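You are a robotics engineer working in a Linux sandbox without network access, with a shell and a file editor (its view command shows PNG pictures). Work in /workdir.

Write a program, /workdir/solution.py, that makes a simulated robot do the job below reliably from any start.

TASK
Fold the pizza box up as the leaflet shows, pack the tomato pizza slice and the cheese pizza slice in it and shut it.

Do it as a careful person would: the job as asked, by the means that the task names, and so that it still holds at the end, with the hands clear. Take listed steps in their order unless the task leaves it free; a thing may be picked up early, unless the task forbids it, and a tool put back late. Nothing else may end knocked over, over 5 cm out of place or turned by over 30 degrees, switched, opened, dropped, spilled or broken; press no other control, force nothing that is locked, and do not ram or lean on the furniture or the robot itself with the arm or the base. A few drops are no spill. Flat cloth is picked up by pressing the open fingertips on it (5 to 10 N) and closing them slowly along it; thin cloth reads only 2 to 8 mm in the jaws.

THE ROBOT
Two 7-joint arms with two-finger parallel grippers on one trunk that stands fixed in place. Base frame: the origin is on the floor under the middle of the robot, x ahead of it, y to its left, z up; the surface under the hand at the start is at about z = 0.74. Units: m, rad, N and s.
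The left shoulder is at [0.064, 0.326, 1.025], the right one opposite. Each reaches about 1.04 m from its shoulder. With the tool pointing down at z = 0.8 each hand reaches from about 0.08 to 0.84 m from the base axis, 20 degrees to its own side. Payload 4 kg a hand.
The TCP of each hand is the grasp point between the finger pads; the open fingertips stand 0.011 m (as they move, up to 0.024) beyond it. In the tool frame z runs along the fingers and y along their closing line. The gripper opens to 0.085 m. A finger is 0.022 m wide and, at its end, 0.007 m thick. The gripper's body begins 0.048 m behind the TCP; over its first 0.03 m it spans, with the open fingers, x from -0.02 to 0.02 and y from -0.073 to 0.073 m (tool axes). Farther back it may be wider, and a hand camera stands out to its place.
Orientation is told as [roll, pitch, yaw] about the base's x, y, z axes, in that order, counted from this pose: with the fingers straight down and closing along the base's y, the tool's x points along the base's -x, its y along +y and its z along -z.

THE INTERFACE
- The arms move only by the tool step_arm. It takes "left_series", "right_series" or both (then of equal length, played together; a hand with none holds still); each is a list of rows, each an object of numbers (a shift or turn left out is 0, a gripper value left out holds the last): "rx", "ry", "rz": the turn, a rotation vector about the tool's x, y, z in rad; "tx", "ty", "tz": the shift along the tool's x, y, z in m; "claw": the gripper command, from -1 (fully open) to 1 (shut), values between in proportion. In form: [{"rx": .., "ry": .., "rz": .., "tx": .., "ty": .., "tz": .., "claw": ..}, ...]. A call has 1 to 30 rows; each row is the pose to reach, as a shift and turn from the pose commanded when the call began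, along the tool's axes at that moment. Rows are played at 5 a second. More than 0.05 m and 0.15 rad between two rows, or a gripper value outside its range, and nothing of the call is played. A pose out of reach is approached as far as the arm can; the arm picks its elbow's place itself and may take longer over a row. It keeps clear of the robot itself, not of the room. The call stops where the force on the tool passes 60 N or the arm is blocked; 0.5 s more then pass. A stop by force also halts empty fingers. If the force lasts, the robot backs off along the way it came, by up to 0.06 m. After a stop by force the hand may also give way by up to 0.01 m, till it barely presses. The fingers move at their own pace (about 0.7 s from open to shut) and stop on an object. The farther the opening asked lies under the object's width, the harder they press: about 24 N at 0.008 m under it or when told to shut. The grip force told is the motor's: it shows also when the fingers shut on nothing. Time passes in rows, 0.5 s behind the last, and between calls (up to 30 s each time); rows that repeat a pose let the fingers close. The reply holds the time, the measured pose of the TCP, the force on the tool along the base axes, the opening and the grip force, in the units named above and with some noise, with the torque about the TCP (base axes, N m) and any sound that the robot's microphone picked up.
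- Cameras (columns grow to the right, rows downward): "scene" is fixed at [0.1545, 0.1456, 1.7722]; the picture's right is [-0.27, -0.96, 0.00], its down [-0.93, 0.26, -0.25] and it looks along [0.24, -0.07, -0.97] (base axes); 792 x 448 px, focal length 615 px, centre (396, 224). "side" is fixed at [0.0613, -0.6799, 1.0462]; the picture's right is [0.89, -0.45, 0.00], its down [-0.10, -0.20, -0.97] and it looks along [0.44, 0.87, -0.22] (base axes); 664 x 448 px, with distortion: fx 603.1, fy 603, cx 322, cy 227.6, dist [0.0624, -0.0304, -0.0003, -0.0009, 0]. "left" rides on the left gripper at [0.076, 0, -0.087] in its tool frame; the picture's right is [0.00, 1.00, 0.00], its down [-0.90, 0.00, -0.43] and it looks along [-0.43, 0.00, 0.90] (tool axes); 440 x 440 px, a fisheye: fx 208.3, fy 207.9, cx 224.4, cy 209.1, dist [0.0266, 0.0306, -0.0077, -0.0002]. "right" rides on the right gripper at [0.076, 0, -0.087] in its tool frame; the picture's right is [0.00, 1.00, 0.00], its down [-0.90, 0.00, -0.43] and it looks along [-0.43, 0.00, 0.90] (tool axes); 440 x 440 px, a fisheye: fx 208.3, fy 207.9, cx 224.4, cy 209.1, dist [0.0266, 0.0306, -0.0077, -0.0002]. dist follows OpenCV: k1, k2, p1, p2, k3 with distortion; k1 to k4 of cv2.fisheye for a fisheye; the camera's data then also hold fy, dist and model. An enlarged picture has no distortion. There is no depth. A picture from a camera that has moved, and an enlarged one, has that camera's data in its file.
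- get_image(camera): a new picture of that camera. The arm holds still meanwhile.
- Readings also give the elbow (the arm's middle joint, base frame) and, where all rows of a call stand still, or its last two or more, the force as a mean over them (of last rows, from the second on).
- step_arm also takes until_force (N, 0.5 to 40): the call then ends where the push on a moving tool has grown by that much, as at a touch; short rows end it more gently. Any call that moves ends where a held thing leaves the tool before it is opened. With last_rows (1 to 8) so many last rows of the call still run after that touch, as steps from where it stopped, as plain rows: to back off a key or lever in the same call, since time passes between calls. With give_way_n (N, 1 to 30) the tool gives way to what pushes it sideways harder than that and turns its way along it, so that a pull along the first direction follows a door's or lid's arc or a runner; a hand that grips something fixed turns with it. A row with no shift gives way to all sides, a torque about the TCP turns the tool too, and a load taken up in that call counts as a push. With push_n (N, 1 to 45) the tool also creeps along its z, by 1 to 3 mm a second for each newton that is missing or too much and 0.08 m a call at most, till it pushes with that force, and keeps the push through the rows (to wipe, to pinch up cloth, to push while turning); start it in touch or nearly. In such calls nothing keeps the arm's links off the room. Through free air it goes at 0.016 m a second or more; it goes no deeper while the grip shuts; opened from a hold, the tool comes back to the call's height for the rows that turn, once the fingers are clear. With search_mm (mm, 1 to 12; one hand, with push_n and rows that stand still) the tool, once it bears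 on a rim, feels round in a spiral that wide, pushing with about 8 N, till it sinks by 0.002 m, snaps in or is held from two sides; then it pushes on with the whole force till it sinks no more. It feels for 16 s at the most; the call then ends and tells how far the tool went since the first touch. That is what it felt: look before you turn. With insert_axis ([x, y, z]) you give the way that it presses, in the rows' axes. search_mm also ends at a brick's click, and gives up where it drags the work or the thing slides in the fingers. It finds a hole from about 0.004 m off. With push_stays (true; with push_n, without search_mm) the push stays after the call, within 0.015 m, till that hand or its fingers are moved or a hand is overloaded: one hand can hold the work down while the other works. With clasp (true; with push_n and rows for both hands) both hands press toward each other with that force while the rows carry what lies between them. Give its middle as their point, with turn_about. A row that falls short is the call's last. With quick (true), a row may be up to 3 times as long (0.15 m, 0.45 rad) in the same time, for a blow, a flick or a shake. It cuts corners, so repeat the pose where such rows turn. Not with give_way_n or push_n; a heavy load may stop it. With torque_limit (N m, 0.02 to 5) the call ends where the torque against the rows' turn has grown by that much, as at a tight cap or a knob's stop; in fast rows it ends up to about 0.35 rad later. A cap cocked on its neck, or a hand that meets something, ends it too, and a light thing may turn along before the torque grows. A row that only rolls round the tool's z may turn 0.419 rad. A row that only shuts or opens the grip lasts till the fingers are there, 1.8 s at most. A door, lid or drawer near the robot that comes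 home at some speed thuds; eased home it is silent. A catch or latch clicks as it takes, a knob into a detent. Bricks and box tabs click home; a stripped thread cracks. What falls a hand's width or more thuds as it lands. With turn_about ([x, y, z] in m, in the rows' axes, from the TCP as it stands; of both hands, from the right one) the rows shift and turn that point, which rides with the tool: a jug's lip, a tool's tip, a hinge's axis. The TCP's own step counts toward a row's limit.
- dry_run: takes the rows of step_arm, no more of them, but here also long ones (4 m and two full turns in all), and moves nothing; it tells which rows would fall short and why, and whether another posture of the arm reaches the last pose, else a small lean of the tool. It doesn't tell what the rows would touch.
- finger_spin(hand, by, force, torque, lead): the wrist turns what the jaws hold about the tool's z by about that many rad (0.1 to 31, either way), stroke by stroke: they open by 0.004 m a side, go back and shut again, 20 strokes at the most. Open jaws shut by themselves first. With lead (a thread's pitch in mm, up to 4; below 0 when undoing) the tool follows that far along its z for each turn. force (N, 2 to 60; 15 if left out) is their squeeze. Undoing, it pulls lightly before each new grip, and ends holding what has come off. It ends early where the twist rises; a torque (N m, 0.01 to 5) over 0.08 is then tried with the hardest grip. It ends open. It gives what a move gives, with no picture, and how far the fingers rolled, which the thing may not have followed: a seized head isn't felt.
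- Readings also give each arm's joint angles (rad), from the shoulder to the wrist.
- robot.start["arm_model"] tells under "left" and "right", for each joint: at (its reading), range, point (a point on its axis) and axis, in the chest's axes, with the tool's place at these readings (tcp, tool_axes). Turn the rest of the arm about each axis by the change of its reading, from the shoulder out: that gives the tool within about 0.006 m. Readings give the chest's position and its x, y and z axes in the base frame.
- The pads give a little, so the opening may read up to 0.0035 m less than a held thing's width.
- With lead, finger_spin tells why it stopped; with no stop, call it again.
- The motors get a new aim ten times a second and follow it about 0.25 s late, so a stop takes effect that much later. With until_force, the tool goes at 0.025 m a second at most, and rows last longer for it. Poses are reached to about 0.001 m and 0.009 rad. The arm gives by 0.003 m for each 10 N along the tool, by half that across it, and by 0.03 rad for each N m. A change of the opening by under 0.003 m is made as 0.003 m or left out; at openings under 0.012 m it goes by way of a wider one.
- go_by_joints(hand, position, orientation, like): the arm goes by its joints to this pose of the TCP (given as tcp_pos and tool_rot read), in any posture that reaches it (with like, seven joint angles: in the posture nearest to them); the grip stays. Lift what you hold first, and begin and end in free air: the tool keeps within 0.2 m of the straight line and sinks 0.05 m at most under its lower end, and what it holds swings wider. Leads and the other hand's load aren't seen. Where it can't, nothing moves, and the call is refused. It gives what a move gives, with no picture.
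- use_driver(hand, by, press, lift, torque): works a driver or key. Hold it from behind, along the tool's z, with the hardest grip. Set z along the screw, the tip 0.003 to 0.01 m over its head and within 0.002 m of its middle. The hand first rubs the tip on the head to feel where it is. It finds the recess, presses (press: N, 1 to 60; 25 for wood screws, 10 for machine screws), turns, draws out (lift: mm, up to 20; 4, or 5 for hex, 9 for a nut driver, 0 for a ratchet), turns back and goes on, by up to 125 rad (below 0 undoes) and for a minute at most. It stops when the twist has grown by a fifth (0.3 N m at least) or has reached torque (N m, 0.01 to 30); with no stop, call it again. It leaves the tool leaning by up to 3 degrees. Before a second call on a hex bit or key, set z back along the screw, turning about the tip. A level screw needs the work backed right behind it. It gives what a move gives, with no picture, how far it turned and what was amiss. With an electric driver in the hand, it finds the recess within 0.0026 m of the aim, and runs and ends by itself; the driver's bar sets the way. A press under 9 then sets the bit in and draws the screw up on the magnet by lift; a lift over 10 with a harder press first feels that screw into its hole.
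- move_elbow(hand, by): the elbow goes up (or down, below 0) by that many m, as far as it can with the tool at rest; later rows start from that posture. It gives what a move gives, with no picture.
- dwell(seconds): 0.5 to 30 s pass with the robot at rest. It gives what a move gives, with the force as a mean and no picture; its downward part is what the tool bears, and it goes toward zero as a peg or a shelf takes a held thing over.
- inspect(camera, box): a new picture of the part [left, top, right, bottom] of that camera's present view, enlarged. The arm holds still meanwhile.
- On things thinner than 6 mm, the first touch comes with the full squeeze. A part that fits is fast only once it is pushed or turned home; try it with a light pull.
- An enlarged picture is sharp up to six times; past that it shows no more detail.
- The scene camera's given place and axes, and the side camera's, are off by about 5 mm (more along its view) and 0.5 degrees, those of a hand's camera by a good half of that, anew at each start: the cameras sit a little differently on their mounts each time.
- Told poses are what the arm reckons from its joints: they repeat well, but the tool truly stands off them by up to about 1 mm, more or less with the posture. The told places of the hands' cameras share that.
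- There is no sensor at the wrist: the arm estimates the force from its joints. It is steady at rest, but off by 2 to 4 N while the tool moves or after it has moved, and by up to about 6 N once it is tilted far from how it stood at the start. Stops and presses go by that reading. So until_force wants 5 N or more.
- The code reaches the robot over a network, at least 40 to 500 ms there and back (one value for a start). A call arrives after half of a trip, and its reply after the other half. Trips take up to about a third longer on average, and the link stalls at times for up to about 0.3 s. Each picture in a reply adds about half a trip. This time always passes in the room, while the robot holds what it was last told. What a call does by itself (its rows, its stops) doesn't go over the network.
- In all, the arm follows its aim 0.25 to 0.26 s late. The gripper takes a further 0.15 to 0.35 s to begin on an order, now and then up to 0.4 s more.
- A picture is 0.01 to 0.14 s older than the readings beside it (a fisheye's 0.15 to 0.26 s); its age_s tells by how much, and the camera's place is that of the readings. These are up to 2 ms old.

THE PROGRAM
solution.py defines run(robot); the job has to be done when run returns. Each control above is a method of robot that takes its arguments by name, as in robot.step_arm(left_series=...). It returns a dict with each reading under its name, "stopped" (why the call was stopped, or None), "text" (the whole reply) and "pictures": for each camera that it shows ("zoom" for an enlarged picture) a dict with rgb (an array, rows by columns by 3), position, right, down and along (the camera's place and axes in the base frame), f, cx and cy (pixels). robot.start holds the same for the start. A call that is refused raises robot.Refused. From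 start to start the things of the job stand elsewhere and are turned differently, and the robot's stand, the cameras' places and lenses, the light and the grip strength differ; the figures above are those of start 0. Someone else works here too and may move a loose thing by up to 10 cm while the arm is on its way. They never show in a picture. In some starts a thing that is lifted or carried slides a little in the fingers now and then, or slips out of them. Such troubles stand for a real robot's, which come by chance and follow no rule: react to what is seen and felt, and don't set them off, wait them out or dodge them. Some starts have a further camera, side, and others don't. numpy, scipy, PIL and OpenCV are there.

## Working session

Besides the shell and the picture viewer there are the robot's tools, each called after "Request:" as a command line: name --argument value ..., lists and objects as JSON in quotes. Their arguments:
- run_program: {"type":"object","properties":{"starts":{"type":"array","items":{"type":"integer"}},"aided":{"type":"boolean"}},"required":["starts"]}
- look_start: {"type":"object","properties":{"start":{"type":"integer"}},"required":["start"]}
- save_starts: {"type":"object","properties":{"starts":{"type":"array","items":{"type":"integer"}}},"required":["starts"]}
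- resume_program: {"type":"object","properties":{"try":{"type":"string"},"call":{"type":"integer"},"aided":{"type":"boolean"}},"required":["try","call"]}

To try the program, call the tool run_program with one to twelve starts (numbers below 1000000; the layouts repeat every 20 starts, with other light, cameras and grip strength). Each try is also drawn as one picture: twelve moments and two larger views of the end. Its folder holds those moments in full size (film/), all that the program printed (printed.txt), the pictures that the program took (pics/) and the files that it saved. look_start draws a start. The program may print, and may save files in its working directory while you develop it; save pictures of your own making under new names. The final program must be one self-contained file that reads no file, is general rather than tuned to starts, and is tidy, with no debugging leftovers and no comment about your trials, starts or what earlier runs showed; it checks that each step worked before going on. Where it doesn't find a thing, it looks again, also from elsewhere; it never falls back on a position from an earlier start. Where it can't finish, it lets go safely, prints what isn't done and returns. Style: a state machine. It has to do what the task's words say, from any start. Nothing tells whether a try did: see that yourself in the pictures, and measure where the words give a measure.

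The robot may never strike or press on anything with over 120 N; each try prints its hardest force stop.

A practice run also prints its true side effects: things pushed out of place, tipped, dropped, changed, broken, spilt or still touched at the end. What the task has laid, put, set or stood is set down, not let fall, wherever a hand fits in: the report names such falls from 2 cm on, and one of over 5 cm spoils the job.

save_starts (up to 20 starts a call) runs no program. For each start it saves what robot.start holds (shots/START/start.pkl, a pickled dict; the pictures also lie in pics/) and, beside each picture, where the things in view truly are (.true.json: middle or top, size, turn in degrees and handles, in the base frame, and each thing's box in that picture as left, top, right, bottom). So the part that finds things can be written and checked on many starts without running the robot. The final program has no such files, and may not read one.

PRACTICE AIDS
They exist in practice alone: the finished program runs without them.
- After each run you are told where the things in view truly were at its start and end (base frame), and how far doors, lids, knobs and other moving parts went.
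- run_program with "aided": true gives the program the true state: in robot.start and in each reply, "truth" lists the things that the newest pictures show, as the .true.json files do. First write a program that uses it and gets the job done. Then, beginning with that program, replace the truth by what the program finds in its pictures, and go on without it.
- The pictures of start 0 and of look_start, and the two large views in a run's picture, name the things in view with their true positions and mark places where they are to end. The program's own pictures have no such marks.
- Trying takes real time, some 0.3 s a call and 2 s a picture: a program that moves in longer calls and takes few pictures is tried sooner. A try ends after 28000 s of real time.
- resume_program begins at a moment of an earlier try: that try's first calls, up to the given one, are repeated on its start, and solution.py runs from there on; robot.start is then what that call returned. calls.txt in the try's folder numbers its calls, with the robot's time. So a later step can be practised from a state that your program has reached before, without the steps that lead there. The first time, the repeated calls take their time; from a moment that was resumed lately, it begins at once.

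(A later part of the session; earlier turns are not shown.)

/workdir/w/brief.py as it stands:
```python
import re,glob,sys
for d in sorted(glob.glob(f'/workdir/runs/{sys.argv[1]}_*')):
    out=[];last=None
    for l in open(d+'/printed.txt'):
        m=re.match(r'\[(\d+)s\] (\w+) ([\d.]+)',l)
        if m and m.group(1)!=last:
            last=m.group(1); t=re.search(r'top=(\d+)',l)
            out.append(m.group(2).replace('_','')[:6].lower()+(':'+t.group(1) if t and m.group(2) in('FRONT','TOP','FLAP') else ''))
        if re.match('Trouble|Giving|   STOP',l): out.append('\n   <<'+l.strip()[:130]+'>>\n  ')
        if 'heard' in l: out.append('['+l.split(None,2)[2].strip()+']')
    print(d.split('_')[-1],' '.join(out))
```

```bash
cd /workdir; python3 w/brief.py 081
```

```text
start125 
   <<STOP swing FIND left [1.363, -0.581, 1.433, 1.672, -2.567, -1.555, 1.611]>>
   
   <<STOP swing FIND left [-1.667, 0.578, -1.613, 1.614, -2.56, -1.559, 1.613]>>
   
   <<STOP swing FIND right [-1.346, 0.504, -1.689, 1.705, -2.642, -1.51, 1.18]>>
   find place place farsid nearsi fronte backea [click, click] front:80 top:93 place back farwin nearwi flap:88 pack pack shut
start142 
   <<STOP swing FIND left [-1.67, 0.588, -1.627, 1.613, -2.553, -1.564, 1.597]>>
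   
   <<STOP swing FIND right [-1.339, 0.515, -1.696, 1.703, -2.63, -1.518, 1.161]>>
   find place farsid nearsi fronte backea [click, click] front:86 top:88 place back farwin nearwi flap:84 pack pack shut
start145 
   <<STOP swing FIND left [1.37, -0.579, 1.435, 1.67, -2.562, -1.56, 1.604]>>
   
   <<STOP swing FIND left [-1.662, 0.579, -1.607, 1.609, -2.562, -1.566, 1.609]>>
   
   <<STOP swing FIND right [-1.34, 0.508, -1.691, 1.703, -2.635, -1.515, 1.168]>>
   find place place farsid nearsi fronte backea [click, click] front:93 top:95 place back farwin nearwi flap:90 pack pack shut
start153 
   <<STOP swing FIND left [-1.676, 0.578, -1.618, 1.618, -2.562, -1.555, 1.614]>>
   
   <<STOP swing FIND right [-1.351, 0.506, -1.696, 1.707, -2.639, -1.51, 1.171]>>
   find place place farsid nearsi fronte backea [click, click] front:82 top:93 place back farwin nearwi flap:88 pack pack shut
start156 
   <<STOP swing FIND left [-1.676, 0.592, -1.634, 1.614, -2.553, -1.566, 1.599]>>
   
   <<STOP swing FIND right [-1.34, 0.513, -1.702, 1.705, -2.628, -1.517, 1.164]>>
   find place farsid nearsi fronte backea [click, click] front:83 top:93 place back farwin nearwi flap:88 pack 
   <<Trouble while packing the two slices: the load has slipped out of the fingers>>
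   pack pack shut
start158 
   <<STOP swing FIND left [-1.67, 0.578, -1.616, 1.614, -2.562, -1.56, 1.613]>>
   
   <<STOP swing FIND right [-1.344, 0.511, -1.695, 1.705, -2.635, -1.513, 1.169]>>
   find place place farsid nearsi fronte backea [click, click] front:92 top:93 place back farwin nearwi flap:88 pack pack shut
```

```bash
cd /workdir
cat > final.sh <<'E'
#!/bin/bash
cd /workdir; cat p/1_motion.py p/2_sight.py p/3_job.py p/4_states.py > solution.py && python3 -m py_compile solution.py && awk 'length>120' solution.py; wc -l solution.py
E
chmod +x final.sh; ./final.sh; cp -r p p_081; grep -n "truth\|open(\|print(" solution.py
```

```text
1289 solution.py
1262:        print(f'Trouble while {state.value}: {trouble}')
1285:        print('The box is folded, packed and shut.')
1287:        print(f'Giving up: {trouble}. Not done: ' + '; '.join(state.value for state in waiting) + '.')
```

Request:
run_program --starts '[200,201,202,203,204,205,206,207,208,209]'

```text
start 200: the program ran to its end; ended at 816 s after 393 calls; force stops 0; side effects: none; picture: runs/082_start200/film.png
truly, at the start (base frame, m): pizza box middle [0.419, 0.177, 0.741], turned -14.0 degrees; tomato pizza slice middle [0.361, -0.112, 0.757], turned -110.0 degrees; pizza box inside top [0.419, 0.179, 0.743], turned -14.0 degrees; cheese pizza slice middle [0.331, -0.195, 0.757], turned -110.0 degrees; leaflet middle [0.661, 0.02, 0.873], turned -98.0 degrees; pizza box right back ear middle [0.547, 0.259, 0.741], turned to 0.0 degrees (shut 90.0, open 0.0); pizza box back wall middle [0.445, 0.285, 0.741], turned to -0.0 degrees (shut 90.0, open 0.0); pizza box right side middle [0.522, 0.152, 0.741], turned to 0.0 degrees (shut 90.0, open 0.0); pizza box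 right lid wing middle [0.564, 0.368, 0.741], turned to 0.0 degrees (shut 90.0, open 0.0); clear pane middle [0.423, -0.3, 0.794], turned 0.0 degrees; pizza box right front ear middle [0.495, 0.043, 0.741], turned to -0.0 degrees (shut 90.0, open 0.0); pizza box lid middle [0.47, 0.387, 0.741], turned to -0.0 degrees (shut 90.0, open 0.0); pizza box left back ear middle [0.342, 0.309, 0.741], turned to 0.0 degrees (shut 90.0, open 0.0); pizza box left side middle [0.316, 0.202, 0.741], turned to 0.0 degrees (shut 90.0, open 0.0); pizza box front wall middle [0.393, 0.07, 0.741], turned to -0.0 degrees (shut 90.0, open 0.0); pizza board middle [0.346, -0.153, 0.744], turned 160.0 degrees
truly, at the end (base frame, m): pizza box middle [0.415, 0.113, 0.741], turned 0.0 degrees; tomato pizza slice middle [0.449, 0.117, 0.752], turned 0.0 degrees; pizza box inside top [0.415, 0.114, 0.743], turned 0.0 degrees; cheese pizza slice middle [0.379, 0.116, 0.752], turned -1.0 degrees; clear pane middle [0.423, -0.3, 0.794], turned 0.0 degrees; yellow sign middle [0.423, -0.36, 0.765], turned 0.0 degrees; chopstick case middle [0.333, 0.625, 0.749], turned -90.0 degrees; pane holder middle [0.423, -0.33, 0.752], turned 0.0 degrees; post cap middle [0.293, -0.445, 0.748], turned -90.0 degrees; guard base middle [0.438, -0.545, 0.756], turned -90.0 degrees; post cap middle [0.293, -0.52, 0.748], turned -90.0 degrees; lunch box lid middle [0.473, 0.652, 0.757], turned -90.0 degrees; pizza board middle [0.346, -0.153, 0.744], turned 160.0 degrees; grooved post middle [0.398, -0.75, 0.834], turned -90.0 degrees; grooved post middle [0.488, -0.75, 0.834], turned -90.0 degrees
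truly, parts that move: pizza box right back ear turns from 90 (shut) to 0 (open) degrees: 0 at the start, -29.9 to 148.6 on the way, 89.4 at the end; pizza box back wall turns from 90 (shut) to 0 (open) degrees: -0 at the start, -0.8 to 90.5 on the way, 87.5 at the end; pizza box right side turns from 90 (shut) to 0 (open) degrees: 0 at the start, 0 to 147.2 on the way, 89.6 at the end; pizza box right lid wing turns from 90 (shut) to 0 (open) degrees: 0 at the start, 0 to 163.7 on the way, 97.9 at the end; pizza box right front ear turns from 90 (shut) to 0 (open) degrees: -0 at the start, -29.9 to 146.2 on the way, 89.6 at the end; pizza box lid turns from 90 (shut) to 0 (open) degrees: -0 at the start, -1.2 to 93.4 on the way, 93.4 at the end; pizza box left back ear turns from 90 (shut) to 0 (open) degrees: 0 at the start, -39.5 to 147.1 on the way, 89.4 at the end; pizza box left side turns from 90 (shut) to 0 (open) degrees: 0 at the start, 0 to 149.4 on the way, 89.6 at the end
The box is folded, packed and shut.

start 201: the program ran to its end; ended at 935 s after 417 calls; force stops 0; side effects: none; picture: runs/082_start201/film.png
truly, at the start (base frame, m): pizza box middle [0.409, 0.178, 0.741], turned 0.0 degrees; tomato pizza slice middle [0.425, -0.104, 0.757], turned 1.0 degrees; pizza box inside top [0.409, 0.18, 0.743], turned 0.0 degrees; cheese pizza slice middle [0.513, -0.103, 0.757], turned 1.0 degrees; pizza box right back ear middle [0.516, 0.288, 0.741], turned to 0.0 degrees (shut 90.0, open 0.0); pizza box right side middle [0.515, 0.177, 0.741], turned to 0.0 degrees (shut 90.0, open 0.0); pizza box back wall middle [0.41, 0.289, 0.741], turned to -0.0 degrees (shut 90.0, open 0.0); pizza box right lid wing middle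 [0.507, 0.397, 0.741], turned to 0.0 degrees (shut 90.0, open 0.0); clear pane middle [0.473, -0.25, 0.794], turned 0.0 degrees; pizza box lid middle [0.411, 0.395, 0.741], turned to -0.0 degrees (shut 90.0, open 0.0); pizza board middle [0.469, -0.103, 0.744], turned -89.0 degrees; pizza box right front ear middle [0.514, 0.065, 0.741], turned to -0.0 degrees (shut 90.0, open 0.0); leaflet middle [0.783, 0.156, 0.873], turned -104.0 degrees; pizza box inner wall middle [0.408, 0.013, 0.741], turned to 0.0 degrees (shut 90.0, open 0.0); pizza box left back ear middle [0.305, 0.289, 0.741], turned to 0.0 degrees (shut 90.0, open 0.0); pane holder middle [0.473, -0.28, 0.752], turned 0.0 degrees
truly, at the end (base frame, m): pizza box middle [0.465, 0.102, 0.741], turned 0.0 degrees; tomato pizza slice middle [0.499, 0.104, 0.752], turned 0.0 degrees; pizza box inside top [0.465, 0.104, 0.743], turned 0.0 degrees; cheese pizza slice middle [0.429, 0.105, 0.752], turned 0.0 degrees; post cap middle [0.343, -0.395, 0.748], turned -90.0 degrees; clear pane middle [0.473, -0.25, 0.794], turned 0.0 degrees; post cap middle [0.343, -0.47, 0.748], turned -90.0 degrees; yellow sign middle [0.473, -0.31, 0.765], turned 0.0 degrees; chopstick case middle [0.383, 0.675, 0.749], turned -90.0 degrees; guard base middle [0.488, -0.495, 0.756], turned -90.0 degrees; pane holder middle [0.473, -0.28, 0.752], turned 0.0 degrees; grooved post middle [0.448, -0.7, 0.834], turned -90.0 degrees; lunch box lid middle [0.523, 0.702, 0.757], turned -90.0 degrees; grooved post middle [0.538, -0.7, 0.834], turned -90.0 degrees; tasting dish middle [0.338, -0.665, 0.753], turned -90.0 degrees; pizza board middle [0.469, -0.103, 0.744], turned -89.0 degrees
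truly, parts that move: pizza box right back ear turns from 90 (shut) to 0 (open) degrees: 0 at the start, -41.3 to 146.9 on the way, 89.4 at the end; pizza box right side turns from 90 (shut) to 0 (open) degrees: 0 at the start, 0 to 149.9 on the way, 90.2 at the end; pizza box back wall turns from 90 (shut) to 0 (open) degrees: -0 at the start, -1.2 to 90.5 on the way, 87.5 at the end; pizza box right lid wing turns from 90 (shut) to 0 (open) degrees: 0 at the start, 0 to 162.7 on the way, 97.3 at the end; pizza box lid turns from 90 (shut) to 0 (open) degrees: -0 at the start, -1.2 to 94.1 on the way, 94.1 at the end; pizza box right front ear turns from 90 (shut) to 0 (open) degrees: -0 at the start, -41.3 to 147.5 on the way, 89.6 at the end; pizza box inner wall turns from 90 (shut) to 0 (open) degrees: 0 at the start, 0 to 138.3 on the way, 93.3 at the end; pizza box left back ear turns from 90 (shut) to 0 (open) degrees: 0 at the start, -44.8 to 147.9 on the way, 89.4 at the end
Trouble while folding the lid's far wing: the edge of a panel did not come off the table
The box is folded, packed and shut.

start 202: the program ran to its end; ended at 853 s after 419 calls; force stops 0; side effects: none; picture: runs/082_start202/film.png
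truly, at the start (base frame, m): pizza box middle [0.502, 0.111, 0.741], turned -19.0 degrees; tomato pizza slice middle [0.402, -0.206, 0.757], turned 8.0 degrees; pizza box inside top [0.503, 0.112, 0.743], turned -19.0 degrees; cheese pizza slice middle [0.489, -0.194, 0.757], turned 8.0 degrees; pizza box back wall middle [0.538, 0.215, 0.741], turned to -0.0 degrees (shut 90.0, open 0.0); pizza box left back ear middle [0.438, 0.249, 0.741], turned to 0.0 degrees (shut 90.0, open 0.0); clear pane middle [0.523, -0.35, 0.794], turned 0.0 degrees; pizza box left side middle [0.402, 0.145, 0.741], turned to 0.0 degrees (shut 90.0, open 0.0); pizza box lid middle [0.573, 0.315, 0.741], turned to -0.0 degrees (shut 90.0, open 0.0); pizza box right back ear middle [0.638, 0.181, 0.741], turned to 0.0 degrees (shut 90.0, open 0.0); pizza box left lid wing middle [0.483, 0.349, 0.741], turned to 0.0 degrees (shut 90.0, open 0.0); pizza board middle [0.446, -0.2, 0.744], turned -82.0 degrees; pizza box right side middle [0.602, 0.076, 0.741], turned to 0.0 degrees (shut 90.0, open 0.0); pizza box right lid wing middle [0.664, 0.287, 0.741], turned to 0.0 degrees (shut 90.0, open 0.0); pizza box front wall middle [0.466, 0.006, 0.741], turned to -0.0 degrees (shut 90.0, open 0.0); pane holder middle [0.523, -0.38, 0.752], turned 0.0 degrees
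truly, at the end (base frame, m): pizza box middle [0.445, 0.093, 0.741], turned -4.0 degrees; tomato pizza slice middle [0.479, 0.092, 0.752], turned -4.0 degrees; pizza box inside top [0.445, 0.095, 0.743], turned -4.0 degrees; cheese pizza slice middle [0.41, 0.097, 0.752], turned -5.0 degrees; clear pane middle [0.523, -0.35, 0.794], turned 0.0 degrees; post cap middle [0.393, -0.495, 0.748], turned -90.0 degrees; chopstick case middle [0.433, 0.575, 0.749], turned -90.0 degrees; yellow sign middle [0.523, -0.41, 0.765], turned 0.0 degrees; pane holder middle [0.523, -0.38, 0.752], turned 0.0 degrees; post cap middle [0.393, -0.57, 0.748], turned -90.0 degrees; pizza board middle [0.446, -0.2, 0.744], turned -82.0 degrees; lunch box lid middle [0.573, 0.602, 0.757], turned -90.0 degrees; guard base middle [0.538, -0.595, 0.756], turned -90.0 degrees
truly, parts that move: pizza box back wall turns from 90 (shut) to 0 (open) degrees: -0 at the start, -1 to 90.5 on the way, 87.5 at the end; pizza box left back ear turns from 90 (shut) to 0 (open) degrees: 0 at the start, -27.9 to 147.7 on the way, 89.4 at the end; pizza box left side turns from 90 (shut) to 0 (open) degrees: 0 at the start, 0 to 146.7 on the way, 90.2 at the end; pizza box lid turns from 90 (shut) to 0 (open) degrees: -0 at the start, -1.2 to 93.6 on the way, 93.6 at the end; pizza box right back ear turns from 90 (shut) to 0 (open) degrees: 0 at the start, -36.7 to 149.8 on the way, 89.4 at the end; pizza box left lid wing turns from 90 (shut) to 0 (open) degrees: 0 at the start, 0 to 163.6 on the way, 97.8 at the end; pizza box right side turns from 90 (shut) to 0 (open) degrees: 0 at the start, 0 to 148.8 on the way, 90.2 at the end; pizza box right lid wing turns from 90 (shut) to 0 (open) degrees: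 0 at the start, 0 to 162 on the way, 96.9 at the end
Trouble while folding up the far side wall: the edge of a panel did not come off the table
The box is folded, packed and shut.

start 203: the program ran to its end; ended at 989 s after 422 calls; force stops 0; side effects: none; picture: runs/082_start203/film.png
truly, at the start (base frame, m): pizza box middle [0.425, 0.212, 0.741], turned 29.0 degrees; tomato pizza slice middle [0.407, -0.085, 0.757], turned -176.0 degrees; pizza box inside top [0.424, 0.213, 0.743], turned 29.0 degrees; cheese pizza slice middle [0.32, -0.092, 0.757], turned -176.0 degrees; pizza box right back ear middle [0.465, 0.359, 0.741], turned to 0.0 degrees (shut 90.0, open 0.0); pizza box right lid wing middle [0.404, 0.45, 0.741], turned to 0.0 degrees (shut 90.0, open 0.0); pizza box back wall middle [0.372, 0.309, 0.741], turned to -0.0 degrees (shut 90.0, open 0.0); clear pane middle [0.473, -0.25, 0.794], turned 0.0 degrees; pizza box lid middle [0.322, 0.402, 0.741], turned to -0.0 degrees (shut 90.0, open 0.0); pizza box right side middle [0.518, 0.262, 0.741], turned to 0.0 degrees (shut 90.0, open 0.0); pizza board middle [0.363, -0.089, 0.744], turned 94.0 degrees; pizza box lid flap middle [0.274, 0.491, 0.741], turned to 0.0 degrees (shut 90.0, open 0.0); pane holder middle [0.473, -0.28, 0.752], turned 0.0 degrees; pizza box left lid wing middle [0.236, 0.359, 0.741], turned to 0.0 degrees (shut 90.0, open 0.0); pizza box left back ear middle [0.28, 0.258, 0.741], turned to 0.0 degrees (shut 90.0, open 0.0); yellow sign middle [0.473, -0.31, 0.765], turned 0.0 degrees
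truly, at the end (base frame, m): pizza box middle [0.404, 0.118, 0.741], turned 0.0 degrees; tomato pizza slice middle [0.438, 0.121, 0.752], turned 180.0 degrees; pizza box inside top [0.404, 0.12, 0.743], turned 0.0 degrees; cheese pizza slice middle [0.368, 0.121, 0.752], turned -180.0 degrees; post cap middle [0.343, -0.395, 0.748], turned -90.0 degrees; clear pane middle [0.473, -0.25, 0.794], turned 0.0 degrees; post cap middle [0.343, -0.47, 0.748], turned -90.0 degrees; yellow sign middle [0.473, -0.31, 0.765], turned 0.0 degrees; chopstick case middle [0.383, 0.675, 0.749], turned -90.0 degrees; guard base middle [0.488, -0.495, 0.756], turned -90.0 degrees; pane holder middle [0.473, -0.28, 0.752], turned 0.0 degrees; grooved post middle [0.448, -0.7, 0.834], turned -90.0 degrees; lunch box lid middle [0.523, 0.702, 0.757], turned -90.0 degrees; grooved post middle [0.538, -0.7, 0.834], turned -90.0 degrees; tasting dish middle [0.338, -0.665, 0.753], turned -90.0 degrees
truly, parts that move: pizza box right back ear turns from 90 (shut) to 0 (open) degrees: 0 at the start, -42.5 to 152.4 on the way, 89.4 at the end; pizza box right lid wing turns from 90 (shut) to 0 (open) degrees: 0 at the start, 0 to 164.1 on the way, 98.2 at the end; pizza box back wall turns from 90 (shut) to 0 (open) degrees: -0 at the start, -1.2 to 90.5 on the way, 87.5 at the end; pizza box lid turns from 90 (shut) to 0 (open) degrees: -0 at the start, -1.2 to 93.4 on the way, 93.4 at the end; pizza box right side turns from 90 (shut) to 0 (open) degrees: 0 at the start, 0 to 150.2 on the way, 89.8 at the end; pizza box lid flap turns from 90 (shut) to 0 (open) degrees: 0 at the start, 0 to 114.6 on the way, 86.3 at the end; pizza box left lid wing turns from 90 (shut) to 0 (open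) degrees: 0 at the start, 0 to 156.7 on the way, 93.7 at the end; pizza box left back ear turns from 90 (shut) to 0 (open) degrees: 0 at the start, -34.7 to 146.3 on the way, 89.4 at the end
The box is folded, packed and shut.

start 204: the program ran to its end; ended at 940 s after 426 calls; force stops 0; side effects: none; picture: runs/082_start204/film.png
truly, at the start (base frame, m): pizza box middle [0.462, 0.139, 0.741], turned 27.0 degrees; tomato pizza slice middle [0.452, -0.198, 0.757], turned 72.0 degrees; pizza box inside top [0.461, 0.14, 0.743], turned 27.0 degrees; cheese pizza slice middle [0.478, -0.114, 0.757], turned 72.0 degrees; clear pane middle [0.473, -0.3, 0.794], turned 0.0 degrees; pizza box right back ear middle [0.506, 0.284, 0.741], turned to 0.0 degrees (shut 90.0, open 0.0); pizza board middle [0.465, -0.156, 0.744], turned -18.0 degrees; pizza box back wall middle [0.412, 0.237, 0.741], turned to -0.0 degrees (shut 90.0, open 0.0); yellow sign middle [0.473, -0.36, 0.765], turned 0.0 degrees; pane holder middle [0.473, -0.33, 0.752], turned 0.0 degrees; pizza box right side middle [0.556, 0.186, 0.741], turned to 0.0 degrees (shut 90.0, open 0.0); pizza box right lid wing middle [0.448, 0.377, 0.741], turned to 0.0 degrees (shut 90.0, open 0.0); pizza box lid middle [0.364, 0.331, 0.741], turned to -0.0 degrees (shut 90.0, open 0.0); pizza box left back ear middle [0.318, 0.189, 0.741], turned to 0.0 degrees (shut 90.0, open 0.0); leaflet middle [0.766, 0.185, 0.873], turned -95.0 degrees; pizza box left side middle [0.368, 0.091, 0.741], turned to 0.0 degrees (shut 90.0, open 0.0)
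truly, at the end (base frame, m): pizza box middle [0.395, 0.111, 0.741], turned -2.0 degrees; tomato pizza slice middle [0.429, 0.11, 0.752], turned 178.0 degrees; pizza box inside top [0.395, 0.113, 0.743], turned -2.0 degrees; cheese pizza slice middle [0.359, 0.115, 0.752], turned 178.0 degrees; clear pane middle [0.473, -0.3, 0.794], turned 0.0 degrees; yellow sign middle [0.473, -0.36, 0.765], turned 0.0 degrees; post cap middle [0.343, -0.445, 0.748], turned -90.0 degrees; chopstick case middle [0.383, 0.625, 0.749], turned -90.0 degrees; pane holder middle [0.473, -0.33, 0.752], turned 0.0 degrees; post cap middle [0.343, -0.52, 0.748], turned -90.0 degrees; guard base middle [0.488, -0.545, 0.756], turned -90.0 degrees; lunch box lid middle [0.523, 0.652, 0.757], turned -90.0 degrees; pizza board middle [0.465, -0.156, 0.744], turned -18.0 degrees; grooved post middle [0.448, -0.75, 0.834], turned -90.0 degrees
truly, parts that move: pizza box right back ear turns from 90 (shut) to 0 (open) degrees: 0 at the start, -46.7 to 149.7 on the way, 89.4 at the end; pizza box back wall turns from 90 (shut) to 0 (open) degrees: -0 at the start, -1.5 to 90.5 on the way, 87.4 at the end; pizza box right side turns from 90 (shut) to 0 (open) degrees: 0 at the start, 0 to 151.3 on the way, 90.2 at the end; pizza box right lid wing turns from 90 (shut) to 0 (open) degrees: 0 at the start, 0 to 164.9 on the way, 98.7 at the end; pizza box lid turns from 90 (shut) to 0 (open) degrees: -0 at the start, -1.3 to 92.7 on the way, 92.7 at the end; pizza box left back ear turns from 90 (shut) to 0 (open) degrees: 0 at the start, -53.1 to 147.2 on the way, 89.4 at the end; pizza box left side turns from 90 (shut) to 0 (open) degrees: 0 at the start, 0 to 153 on the way, 90.2 at the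 end; pizza box lid flap turns from 90 (shut) to 0 (open) degrees: 0 at the start, 0 to 113.8 on the way, 86.9 at the end
Giving up: go_by_joints was refused: it found no way there; nothing moved. Not done: .

start 205: the program ran to its end; ended at 872 s after 419 calls; force stops 0; side effects: none; picture: runs/082_start205/film.png
truly, at the start (base frame, m): pizza box middle [0.351, 0.188, 0.741], turned 0.0 degrees; tomato pizza slice middle [0.609, -0.078, 0.757], turned -169.0 degrees; pizza box inside top [0.351, 0.19, 0.743], turned 0.0 degrees; cheese pizza slice middle [0.523, -0.095, 0.757], turned -169.0 degrees; clear pane middle [0.473, -0.25, 0.794], turned 0.0 degrees; pizza board middle [0.566, -0.087, 0.744], turned 101.0 degrees; pizza box right lid wing middle [0.445, 0.408, 0.741], turned to 0.0 degrees (shut 90.0, open 0.0); pane holder middle [0.473, -0.28, 0.752], turned 0.0 degrees; yellow sign middle [0.473, -0.31, 0.765], turned 0.0 degrees; leaflet middle [0.738, 0.29, 0.873], turned -95.0 degrees; pizza box right back ear middle [0.455, 0.299, 0.741], turned to 0.0 degrees (shut 90.0, open 0.0); pizza box lid middle [0.349, 0.404, 0.741], turned to -0.0 degrees (shut 90.0, open 0.0); pizza box lid flap middle [0.349, 0.505, 0.741], turned to 0.0 degrees (shut 90.0, open 0.0); pizza box right front ear middle [0.457, 0.076, 0.741], turned to -0.0 degrees (shut 90.0, open 0.0); pizza box back wall middle [0.35, 0.299, 0.741], turned to -0.0 degrees (shut 90.0, open 0.0); pizza box inner wall middle [0.351, 0.023, 0.741], turned to 0.0 degrees (shut 90.0, open 0.0)
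truly, at the end (base frame, m): pizza box middle [0.388, 0.108, 0.741], turned -6.0 degrees; tomato pizza slice middle [0.424, 0.106, 0.752], turned 174.0 degrees; pizza box inside top [0.389, 0.11, 0.743], turned -6.0 degrees; cheese pizza slice middle [0.354, 0.112, 0.752], turned 174.0 degrees; post cap middle [0.343, -0.395, 0.748], turned -90.0 degrees; clear pane middle [0.473, -0.25, 0.794], turned 0.0 degrees; post cap middle [0.343, -0.47, 0.748], turned -90.0 degrees; yellow sign middle [0.473, -0.31, 0.765], turned 0.0 degrees; chopstick case middle [0.383, 0.675, 0.749], turned -90.0 degrees; guard base middle [0.488, -0.495, 0.756], turned -90.0 degrees; pane holder middle [0.473, -0.28, 0.752], turned 0.0 degrees; grooved post middle [0.448, -0.7, 0.834], turned -90.0 degrees; lunch box lid middle [0.523, 0.702, 0.757], turned -90.0 degrees; grooved post middle [0.538, -0.7, 0.834], turned -90.0 degrees; tasting dish middle [0.338, -0.665, 0.753], turned -90.0 degrees
truly, parts that move: pizza box right lid wing turns from 90 (shut) to 0 (open) degrees: 0 at the start, 0 to 159.6 on the way, 95.4 at the end; pizza box right back ear turns from 90 (shut) to 0 (open) degrees: 0 at the start, -27.9 to 146.6 on the way, 89.4 at the end; pizza box lid turns from 90 (shut) to 0 (open) degrees: -0 at the start, -1.2 to 93 on the way, 93 at the end; pizza box lid flap turns from 90 (shut) to 0 (open) degrees: 0 at the start, 0 to 111.2 on the way, 86.6 at the end; pizza box right front ear turns from 90 (shut) to 0 (open) degrees: -0 at the start, -28 to 146.5 on the way, 89.6 at the end; pizza box back wall turns from 90 (shut) to 0 (open) degrees: -0 at the start, -0.8 to 90.5 on the way, 87.4 at the end; pizza box inner wall turns from 90 (shut) to 0 (open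) degrees: 0 at the start, 0 to 137.2 on the way, 90.8 at the end; pizza box left lid wing turns from 90 (shut) to 0 (open) degrees: 0 at the start, 0 to 166 on the way, 99.4 at the end
The box is folded, packed and shut.

start 206: the program ran to its end; ended at 1006 s after 430 calls; force stops 0; side effects: none; picture: runs/082_start206/film.png
truly, at the start (base frame, m): pizza box middle [0.33, 0.156, 0.741], turned -1.0 degrees; tomato pizza slice middle [0.49, -0.118, 0.757], turned -2.0 degrees; pizza box inside top [0.33, 0.158, 0.743], turned -1.0 degrees; cheese pizza slice middle [0.578, -0.12, 0.757], turned -2.0 degrees; pizza board middle [0.534, -0.119, 0.744], turned -92.0 degrees; clear pane middle [0.423, -0.3, 0.794], turned 0.0 degrees; pizza box right front ear middle [0.434, 0.042, 0.741], turned to -0.0 degrees (shut 90.0, open 0.0); pizza box right back ear middle [0.438, 0.265, 0.741], turned to 0.0 degrees (shut 90.0, open 0.0); pizza box right lid wing middle [0.43, 0.374, 0.741], turned to 0.0 degrees (shut 90.0, open 0.0); pizza box inner wall middle [0.327, -0.009, 0.741], turned to 0.0 degrees (shut 90.0, open 0.0); pane holder middle [0.423, -0.33, 0.752], turned 0.0 degrees; pizza box back wall middle [0.332, 0.267, 0.741], turned to -0.0 degrees (shut 90.0, open 0.0); pizza box wall top middle [0.328, 0.018, 0.741], turned to 0.0 degrees (shut 90.0, open 0.0); pizza box right side middle [0.436, 0.154, 0.741], turned to 0.0 degrees (shut 90.0, open 0.0); yellow sign middle [0.423, -0.36, 0.765], turned 0.0 degrees; pizza box lid middle [0.334, 0.372, 0.741], turned to -0.0 degrees (shut 90.0, open 0.0)
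truly, at the end (base frame, m): pizza box middle [0.391, 0.116, 0.741], turned -1.0 degrees; tomato pizza slice middle [0.426, 0.117, 0.752], turned -1.0 degrees; pizza box inside top [0.391, 0.118, 0.743], turned -1.0 degrees; cheese pizza slice middle [0.356, 0.119, 0.752], turned -1.0 degrees; clear pane middle [0.423, -0.3, 0.794], turned 0.0 degrees; yellow sign middle [0.423, -0.36, 0.765], turned 0.0 degrees; chopstick case middle [0.333, 0.625, 0.749], turned -90.0 degrees; pane holder middle [0.423, -0.33, 0.752], turned 0.0 degrees; post cap middle [0.293, -0.445, 0.748], turned -90.0 degrees; guard base middle [0.438, -0.545, 0.756], turned -90.0 degrees; post cap middle [0.293, -0.52, 0.748], turned -90.0 degrees; lunch box lid middle [0.473, 0.652, 0.757], turned -90.0 degrees; grooved post middle [0.398, -0.75, 0.834], turned -90.0 degrees; grooved post middle [0.488, -0.75, 0.834], turned -90.0 degrees
truly, parts that move: pizza box right front ear turns from 90 (shut) to 0 (open) degrees: -0 at the start, -27.9 to 145.1 on the way, 89.6 at the end; pizza box right back ear turns from 90 (shut) to 0 (open) degrees: 0 at the start, -27.9 to 148.4 on the way, 89.4 at the end; pizza box right lid wing turns from 90 (shut) to 0 (open) degrees: 0 at the start, 0 to 159.7 on the way, 95.5 at the end; pizza box inner wall turns from 90 (shut) to 0 (open) degrees: 0 at the start, 0 to 108.6 on the way, 88 at the end; pizza box back wall turns from 90 (shut) to 0 (open) degrees: -0 at the start, -0.8 to 90.5 on the way, 87.4 at the end; pizza box wall top turns from 90 (shut) to 0 (open) degrees: 0 at the start, 0 to 97 on the way, 91.1 at the end; pizza box right side turns from 90 (shut) to 0 (open) degrees: 0 at the start, 0 to 146.7 on the way, 89.6 at the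 end; pizza box lid turns from 90 (shut) to 0 (open) degrees: -0 at the start, -1.3 to 93.1 on the way, 93.1 at the end
The box is folded, packed and shut.

start 207: the program ran to its end; ended at 947 s after 422 calls; force stops 0; side effects: none; picture: runs/082_start207/film.png
truly, at the start (base frame, m): pizza box middle [0.386, 0.113, 0.741], turned 19.0 degrees; tomato pizza slice middle [0.545, -0.185, 0.757], turned -156.0 degrees; pizza box inside top [0.385, 0.114, 0.743], turned 19.0 degrees; cheese pizza slice middle [0.465, -0.221, 0.757], turned -156.0 degrees; clear pane middle [0.423, -0.35, 0.794], turned 0.0 degrees; pizza board middle [0.505, -0.203, 0.744], turned 114.0 degrees; pane holder middle [0.423, -0.38, 0.752], turned 0.0 degrees; yellow sign middle [0.423, -0.41, 0.765], turned 0.0 degrees; leaflet middle [0.718, 0.197, 0.873], turned -76.0 degrees; pizza box right side middle [0.485, 0.147, 0.741], turned to 0.0 degrees (shut 90.0, open 0.0); pizza box right back ear middle [0.449, 0.251, 0.741], turned to 0.0 degrees (shut 90.0, open 0.0); pizza box inner wall middle [0.44, -0.043, 0.741], turned to 0.0 degrees (shut 90.0, open 0.0); pizza box wall top middle [0.431, -0.018, 0.741], turned to 0.0 degrees (shut 90.0, open 0.0); pizza box back wall middle [0.349, 0.217, 0.741], turned to -0.0 degrees (shut 90.0, open 0.0); pizza box right front ear middle [0.522, 0.041, 0.741], turned to -0.0 degrees (shut 90.0, open 0.0); pizza box right lid wing middle [0.404, 0.351, 0.741], turned to 0.0 degrees (shut 90.0, open 0.0)
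truly, at the end (base frame, m): pizza box middle [0.396, 0.11, 0.741], turned 0.0 degrees; tomato pizza slice middle [0.432, 0.109, 0.752], turned 180.0 degrees; pizza box inside top [0.396, 0.112, 0.743], turned 0.0 degrees; cheese pizza slice middle [0.362, 0.112, 0.752], turned 180.0 degrees; clear pane middle [0.423, -0.35, 0.794], turned 0.0 degrees; yellow sign middle [0.423, -0.41, 0.765], turned 0.0 degrees; chopstick case middle [0.333, 0.575, 0.749], turned -90.0 degrees; pane holder middle [0.423, -0.38, 0.752], turned 0.0 degrees; post cap middle [0.293, -0.495, 0.748], turned -90.0 degrees; lunch box lid middle [0.473, 0.602, 0.757], turned -90.0 degrees; post cap middle [0.293, -0.57, 0.748], turned -90.0 degrees; guard base middle [0.438, -0.595, 0.756], turned -90.0 degrees; pizza board middle [0.505, -0.203, 0.744], turned 114.0 degrees
truly, parts that move: pizza box right side turns from 90 (shut) to 0 (open) degrees: 0 at the start, 0 to 149.7 on the way, 90.1 at the end; pizza box right back ear turns from 90 (shut) to 0 (open) degrees: 0 at the start, -40.7 to 145.9 on the way, 89.4 at the end; pizza box inner wall turns from 90 (shut) to 0 (open) degrees: 0 at the start, 0 to 136 on the way, 91.3 at the end; pizza box wall top turns from 90 (shut) to 0 (open) degrees: 0 at the start, -0.4 to 95 on the way, 87.8 at the end; pizza box back wall turns from 90 (shut) to 0 (open) degrees: -0 at the start, -1.3 to 90.5 on the way, 87.4 at the end; pizza box right front ear turns from 90 (shut) to 0 (open) degrees: -0 at the start, -40.8 to 146.7 on the way, 89.6 at the end; pizza box right lid wing turns from 90 (shut) to 0 (open) degrees: 0 at the start, 0 to 164.3 on the way, 98.3 at the end; pizza box front wall turns from 90 (shut) to 0 (open) degrees: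 -0 at the start, -0.1 to 90.7 on the way, 89.4 at the end
The box is folded, packed and shut.

start 208: the program ran to its end; ended at 793 s after 370 calls; force stops 0; side effects: none; picture: runs/082_start208/film.png
truly, at the start (base frame, m): pizza box middle [0.469, 0.232, 0.741], turned 5.0 degrees; tomato pizza slice middle [0.363, -0.082, 0.757], turned -21.0 degrees; pizza box inside top [0.468, 0.233, 0.743], turned 5.0 degrees; cheese pizza slice middle [0.445, -0.113, 0.757], turned -21.0 degrees; pizza box right lid wing middle [0.545, 0.459, 0.741], turned to 0.0 degrees (shut 90.0, open 0.0); pizza box lid middle [0.45, 0.447, 0.741], turned to -0.0 degrees (shut 90.0, open 0.0); pizza box back wall middle [0.459, 0.342, 0.741], turned to -0.0 degrees (shut 90.0, open 0.0); pizza box right back ear middle [0.564, 0.351, 0.741], turned to 0.0 degrees (shut 90.0, open 0.0); pizza box lid flap middle [0.441, 0.548, 0.741], turned to 0.0 degrees (shut 90.0, open 0.0); pizza box left lid wing middle [0.354, 0.442, 0.741], turned to 0.0 degrees (shut 90.0, open 0.0); pizza board middle [0.404, -0.098, 0.744], turned -111.0 degrees; clear pane middle [0.473, -0.25, 0.794], turned 0.0 degrees; pizza box left back ear middle [0.354, 0.332, 0.741], turned to 0.0 degrees (shut 90.0, open 0.0); pizza box inner wall middle [0.483, 0.067, 0.741], turned to 0.0 degrees (shut 90.0, open 0.0); pizza box right side middle [0.574, 0.241, 0.741], turned to 0.0 degrees (shut 90.0, open 0.0); pizza box wall top middle [0.481, 0.094, 0.741], turned to 0.0 degrees (shut 90.0, open 0.0)
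truly, at the end (base frame, m): pizza box middle [0.46, 0.124, 0.741], turned 6.0 degrees; tomato pizza slice middle [0.494, 0.13, 0.752], turned 6.0 degrees; pizza box inside top [0.459, 0.125, 0.743], turned 6.0 degrees; cheese pizza slice middle [0.424, 0.121, 0.752], turned 6.0 degrees; post cap middle [0.343, -0.395, 0.748], turned -90.0 degrees; clear pane middle [0.473, -0.25, 0.794], turned 0.0 degrees; post cap middle [0.343, -0.47, 0.748], turned -90.0 degrees; yellow sign middle [0.473, -0.31, 0.765], turned 0.0 degrees; chopstick case middle [0.383, 0.675, 0.749], turned -90.0 degrees; guard base middle [0.488, -0.495, 0.756], turned -90.0 degrees; pane holder middle [0.473, -0.28, 0.752], turned 0.0 degrees; grooved post middle [0.448, -0.7, 0.834], turned -90.0 degrees; lunch box lid middle [0.523, 0.702, 0.757], turned -90.0 degrees; grooved post middle [0.538, -0.7, 0.834], turned -90.0 degrees; tasting dish middle [0.338, -0.665, 0.753], turned -90.0 degrees; pizza board middle [0.404, -0.098, 0.744], turned -111.0 degrees
truly, parts that move: pizza box right lid wing turns from 90 (shut) to 0 (open) degrees: 0 at the start, 0 to 158.4 on the way, 94.7 at the end; pizza box lid turns from 90 (shut) to 0 (open) degrees: -0 at the start, -1.3 to 89.7 on the way, 89.7 at the end; pizza box back wall turns from 90 (shut) to 0 (open) degrees: -0 at the start, -0.7 to 90.5 on the way, 90 at the end; pizza box right back ear turns from 90 (shut) to 0 (open) degrees: 0 at the start, -27.9 to 146.6 on the way, 89.6 at the end; pizza box lid flap turns from 90 (shut) to 0 (open) degrees: 0 at the start, 0 to 114.4 on the way, 90.4 at the end; pizza box left lid wing turns from 90 (shut) to 0 (open) degrees: 0 at the start, 0 to 162.3 on the way, 97.1 at the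 end; pizza box left back ear turns from 90 (shut) to 0 (open) degrees: 0 at the start, -52.4 to 146.9 on the way, 89.6 at the end; pizza box inner wall turns from 90 (shut) to 0 (open) degrees: 0 at the start, 0 to 135.4 on the way, 95.9 at the end
The box is folded, packed and shut.

start 209: the program ran to its end; ended at 875 s after 420 calls; force stops 0; side effects: none; picture: runs/082_start209/film.png
truly, at the start (base frame, m): pizza box middle [0.411, 0.184, 0.741], turned -1.0 degrees; tomato pizza slice middle [0.434, -0.14, 0.757], turned -23.0 degrees; pizza box inside top [0.411, 0.186, 0.743], turned -1.0 degrees; cheese pizza slice middle [0.515, -0.174, 0.757], turned -23.0 degrees; clear pane middle [0.423, -0.3, 0.794], turned 0.0 degrees; pizza box right back ear middle [0.519, 0.291, 0.741], turned to 0.0 degrees (shut 90.0, open 0.0); pizza board middle [0.475, -0.157, 0.744], turned -113.0 degrees; pane holder middle [0.423, -0.33, 0.752], turned 0.0 degrees; yellow sign middle [0.423, -0.36, 0.765], turned 0.0 degrees; pizza box right lid wing middle [0.512, 0.401, 0.741], turned to 0.0 degrees (shut 90.0, open 0.0); pizza box right side middle [0.516, 0.181, 0.741], turned to 0.0 degrees (shut 90.0, open 0.0); pizza box back wall middle [0.414, 0.295, 0.741], turned to -0.0 degrees (shut 90.0, open 0.0); pizza box lid middle [0.416, 0.4, 0.741], turned to -0.0 degrees (shut 90.0, open 0.0); pizza box right front ear middle [0.513, 0.069, 0.741], turned to -0.0 degrees (shut 90.0, open 0.0); leaflet middle [0.713, 0.039, 0.873], turned -88.0 degrees; pizza box left back ear middle [0.308, 0.297, 0.741], turned to 0.0 degrees (shut 90.0, open 0.0)
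truly, at the end (base frame, m): pizza box middle [0.416, 0.112, 0.741], turned 0.0 degrees; tomato pizza slice middle [0.451, 0.113, 0.752], turned 0.0 degrees; pizza box inside top [0.416, 0.113, 0.743], turned 0.0 degrees; cheese pizza slice middle [0.38, 0.115, 0.752], turned 0.0 degrees; clear pane middle [0.423, -0.3, 0.794], turned 0.0 degrees; yellow sign middle [0.423, -0.36, 0.765], turned 0.0 degrees; chopstick case middle [0.333, 0.625, 0.749], turned -90.0 degrees; pane holder middle [0.423, -0.33, 0.752], turned 0.0 degrees; post cap middle [0.293, -0.445, 0.748], turned -90.0 degrees; guard base middle [0.438, -0.545, 0.756], turned -90.0 degrees; post cap middle [0.293, -0.52, 0.748], turned -90.0 degrees; lunch box lid middle [0.473, 0.652, 0.757], turned -90.0 degrees; pizza board middle [0.476, -0.157, 0.744], turned -113.0 degrees; grooved post middle [0.398, -0.75, 0.834], turned -90.0 degrees; grooved post middle [0.488, -0.75, 0.834], turned -90.0 degrees
truly, parts that move: pizza box right back ear turns from 90 (shut) to 0 (open) degrees: 0 at the start, -28 to 148.9 on the way, 89.4 at the end; pizza box right lid wing turns from 90 (shut) to 0 (open) degrees: 0 at the start, 0 to 163 on the way, 97.5 at the end; pizza box right side turns from 90 (shut) to 0 (open) degrees: 0 at the start, 0 to 146.7 on the way, 89.5 at the end; pizza box back wall turns from 90 (shut) to 0 (open) degrees: -0 at the start, -1 to 90.5 on the way, 87.4 at the end; pizza box lid turns from 90 (shut) to 0 (open) degrees: -0 at the start, -1.3 to 92.9 on the way, 92.9 at the end; pizza box right front ear turns from 90 (shut) to 0 (open) degrees: -0 at the start, -28 to 150.5 on the way, 89.6 at the end; pizza box left back ear turns from 90 (shut) to 0 (open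) degrees: 0 at the start, -49.8 to 145.3 on the way, 89.4 at the end; pizza box lid flap turns from 90 (shut) to 0 (open) degrees: 0 at the start, 0 to 114.7 on the way, 86.7 at the end
The box is folded, packed and shut.
```

```bash
cd /workdir; grep -c go_by_joints runs/082_*/calls.txt; tail -8 runs/082_start204/calls.txt; ls runs/082_start204; cat runs/082_start204/printed.txt
```

```text
runs/082_start200/calls.txt:2
runs/082_start201/calls.txt:2
runs/082_start202/calls.txt:2
runs/082_start203/calls.txt:2
runs/082_start204/calls.txt:2
runs/082_start205/calls.txt:2
runs/082_start206/calls.txt:2
runs/082_start207/calls.txt:2
runs/082_start208/calls.txt:2
runs/082_start209/calls.txt:2
418 929.9 s step_arm
419 932.0 s step_arm
420 932.1 s get_image
421 932.4 s get_image
422 934.6 s step_arm
423 937.6 s step_arm
424 939.5 s step_arm
425 940.4 s step_arm
calls.txt
film
film.png
pics
printed.txt
solution.py
Giving up: go_by_joints was refused: it found no way there; nothing moved. Not done: .
```

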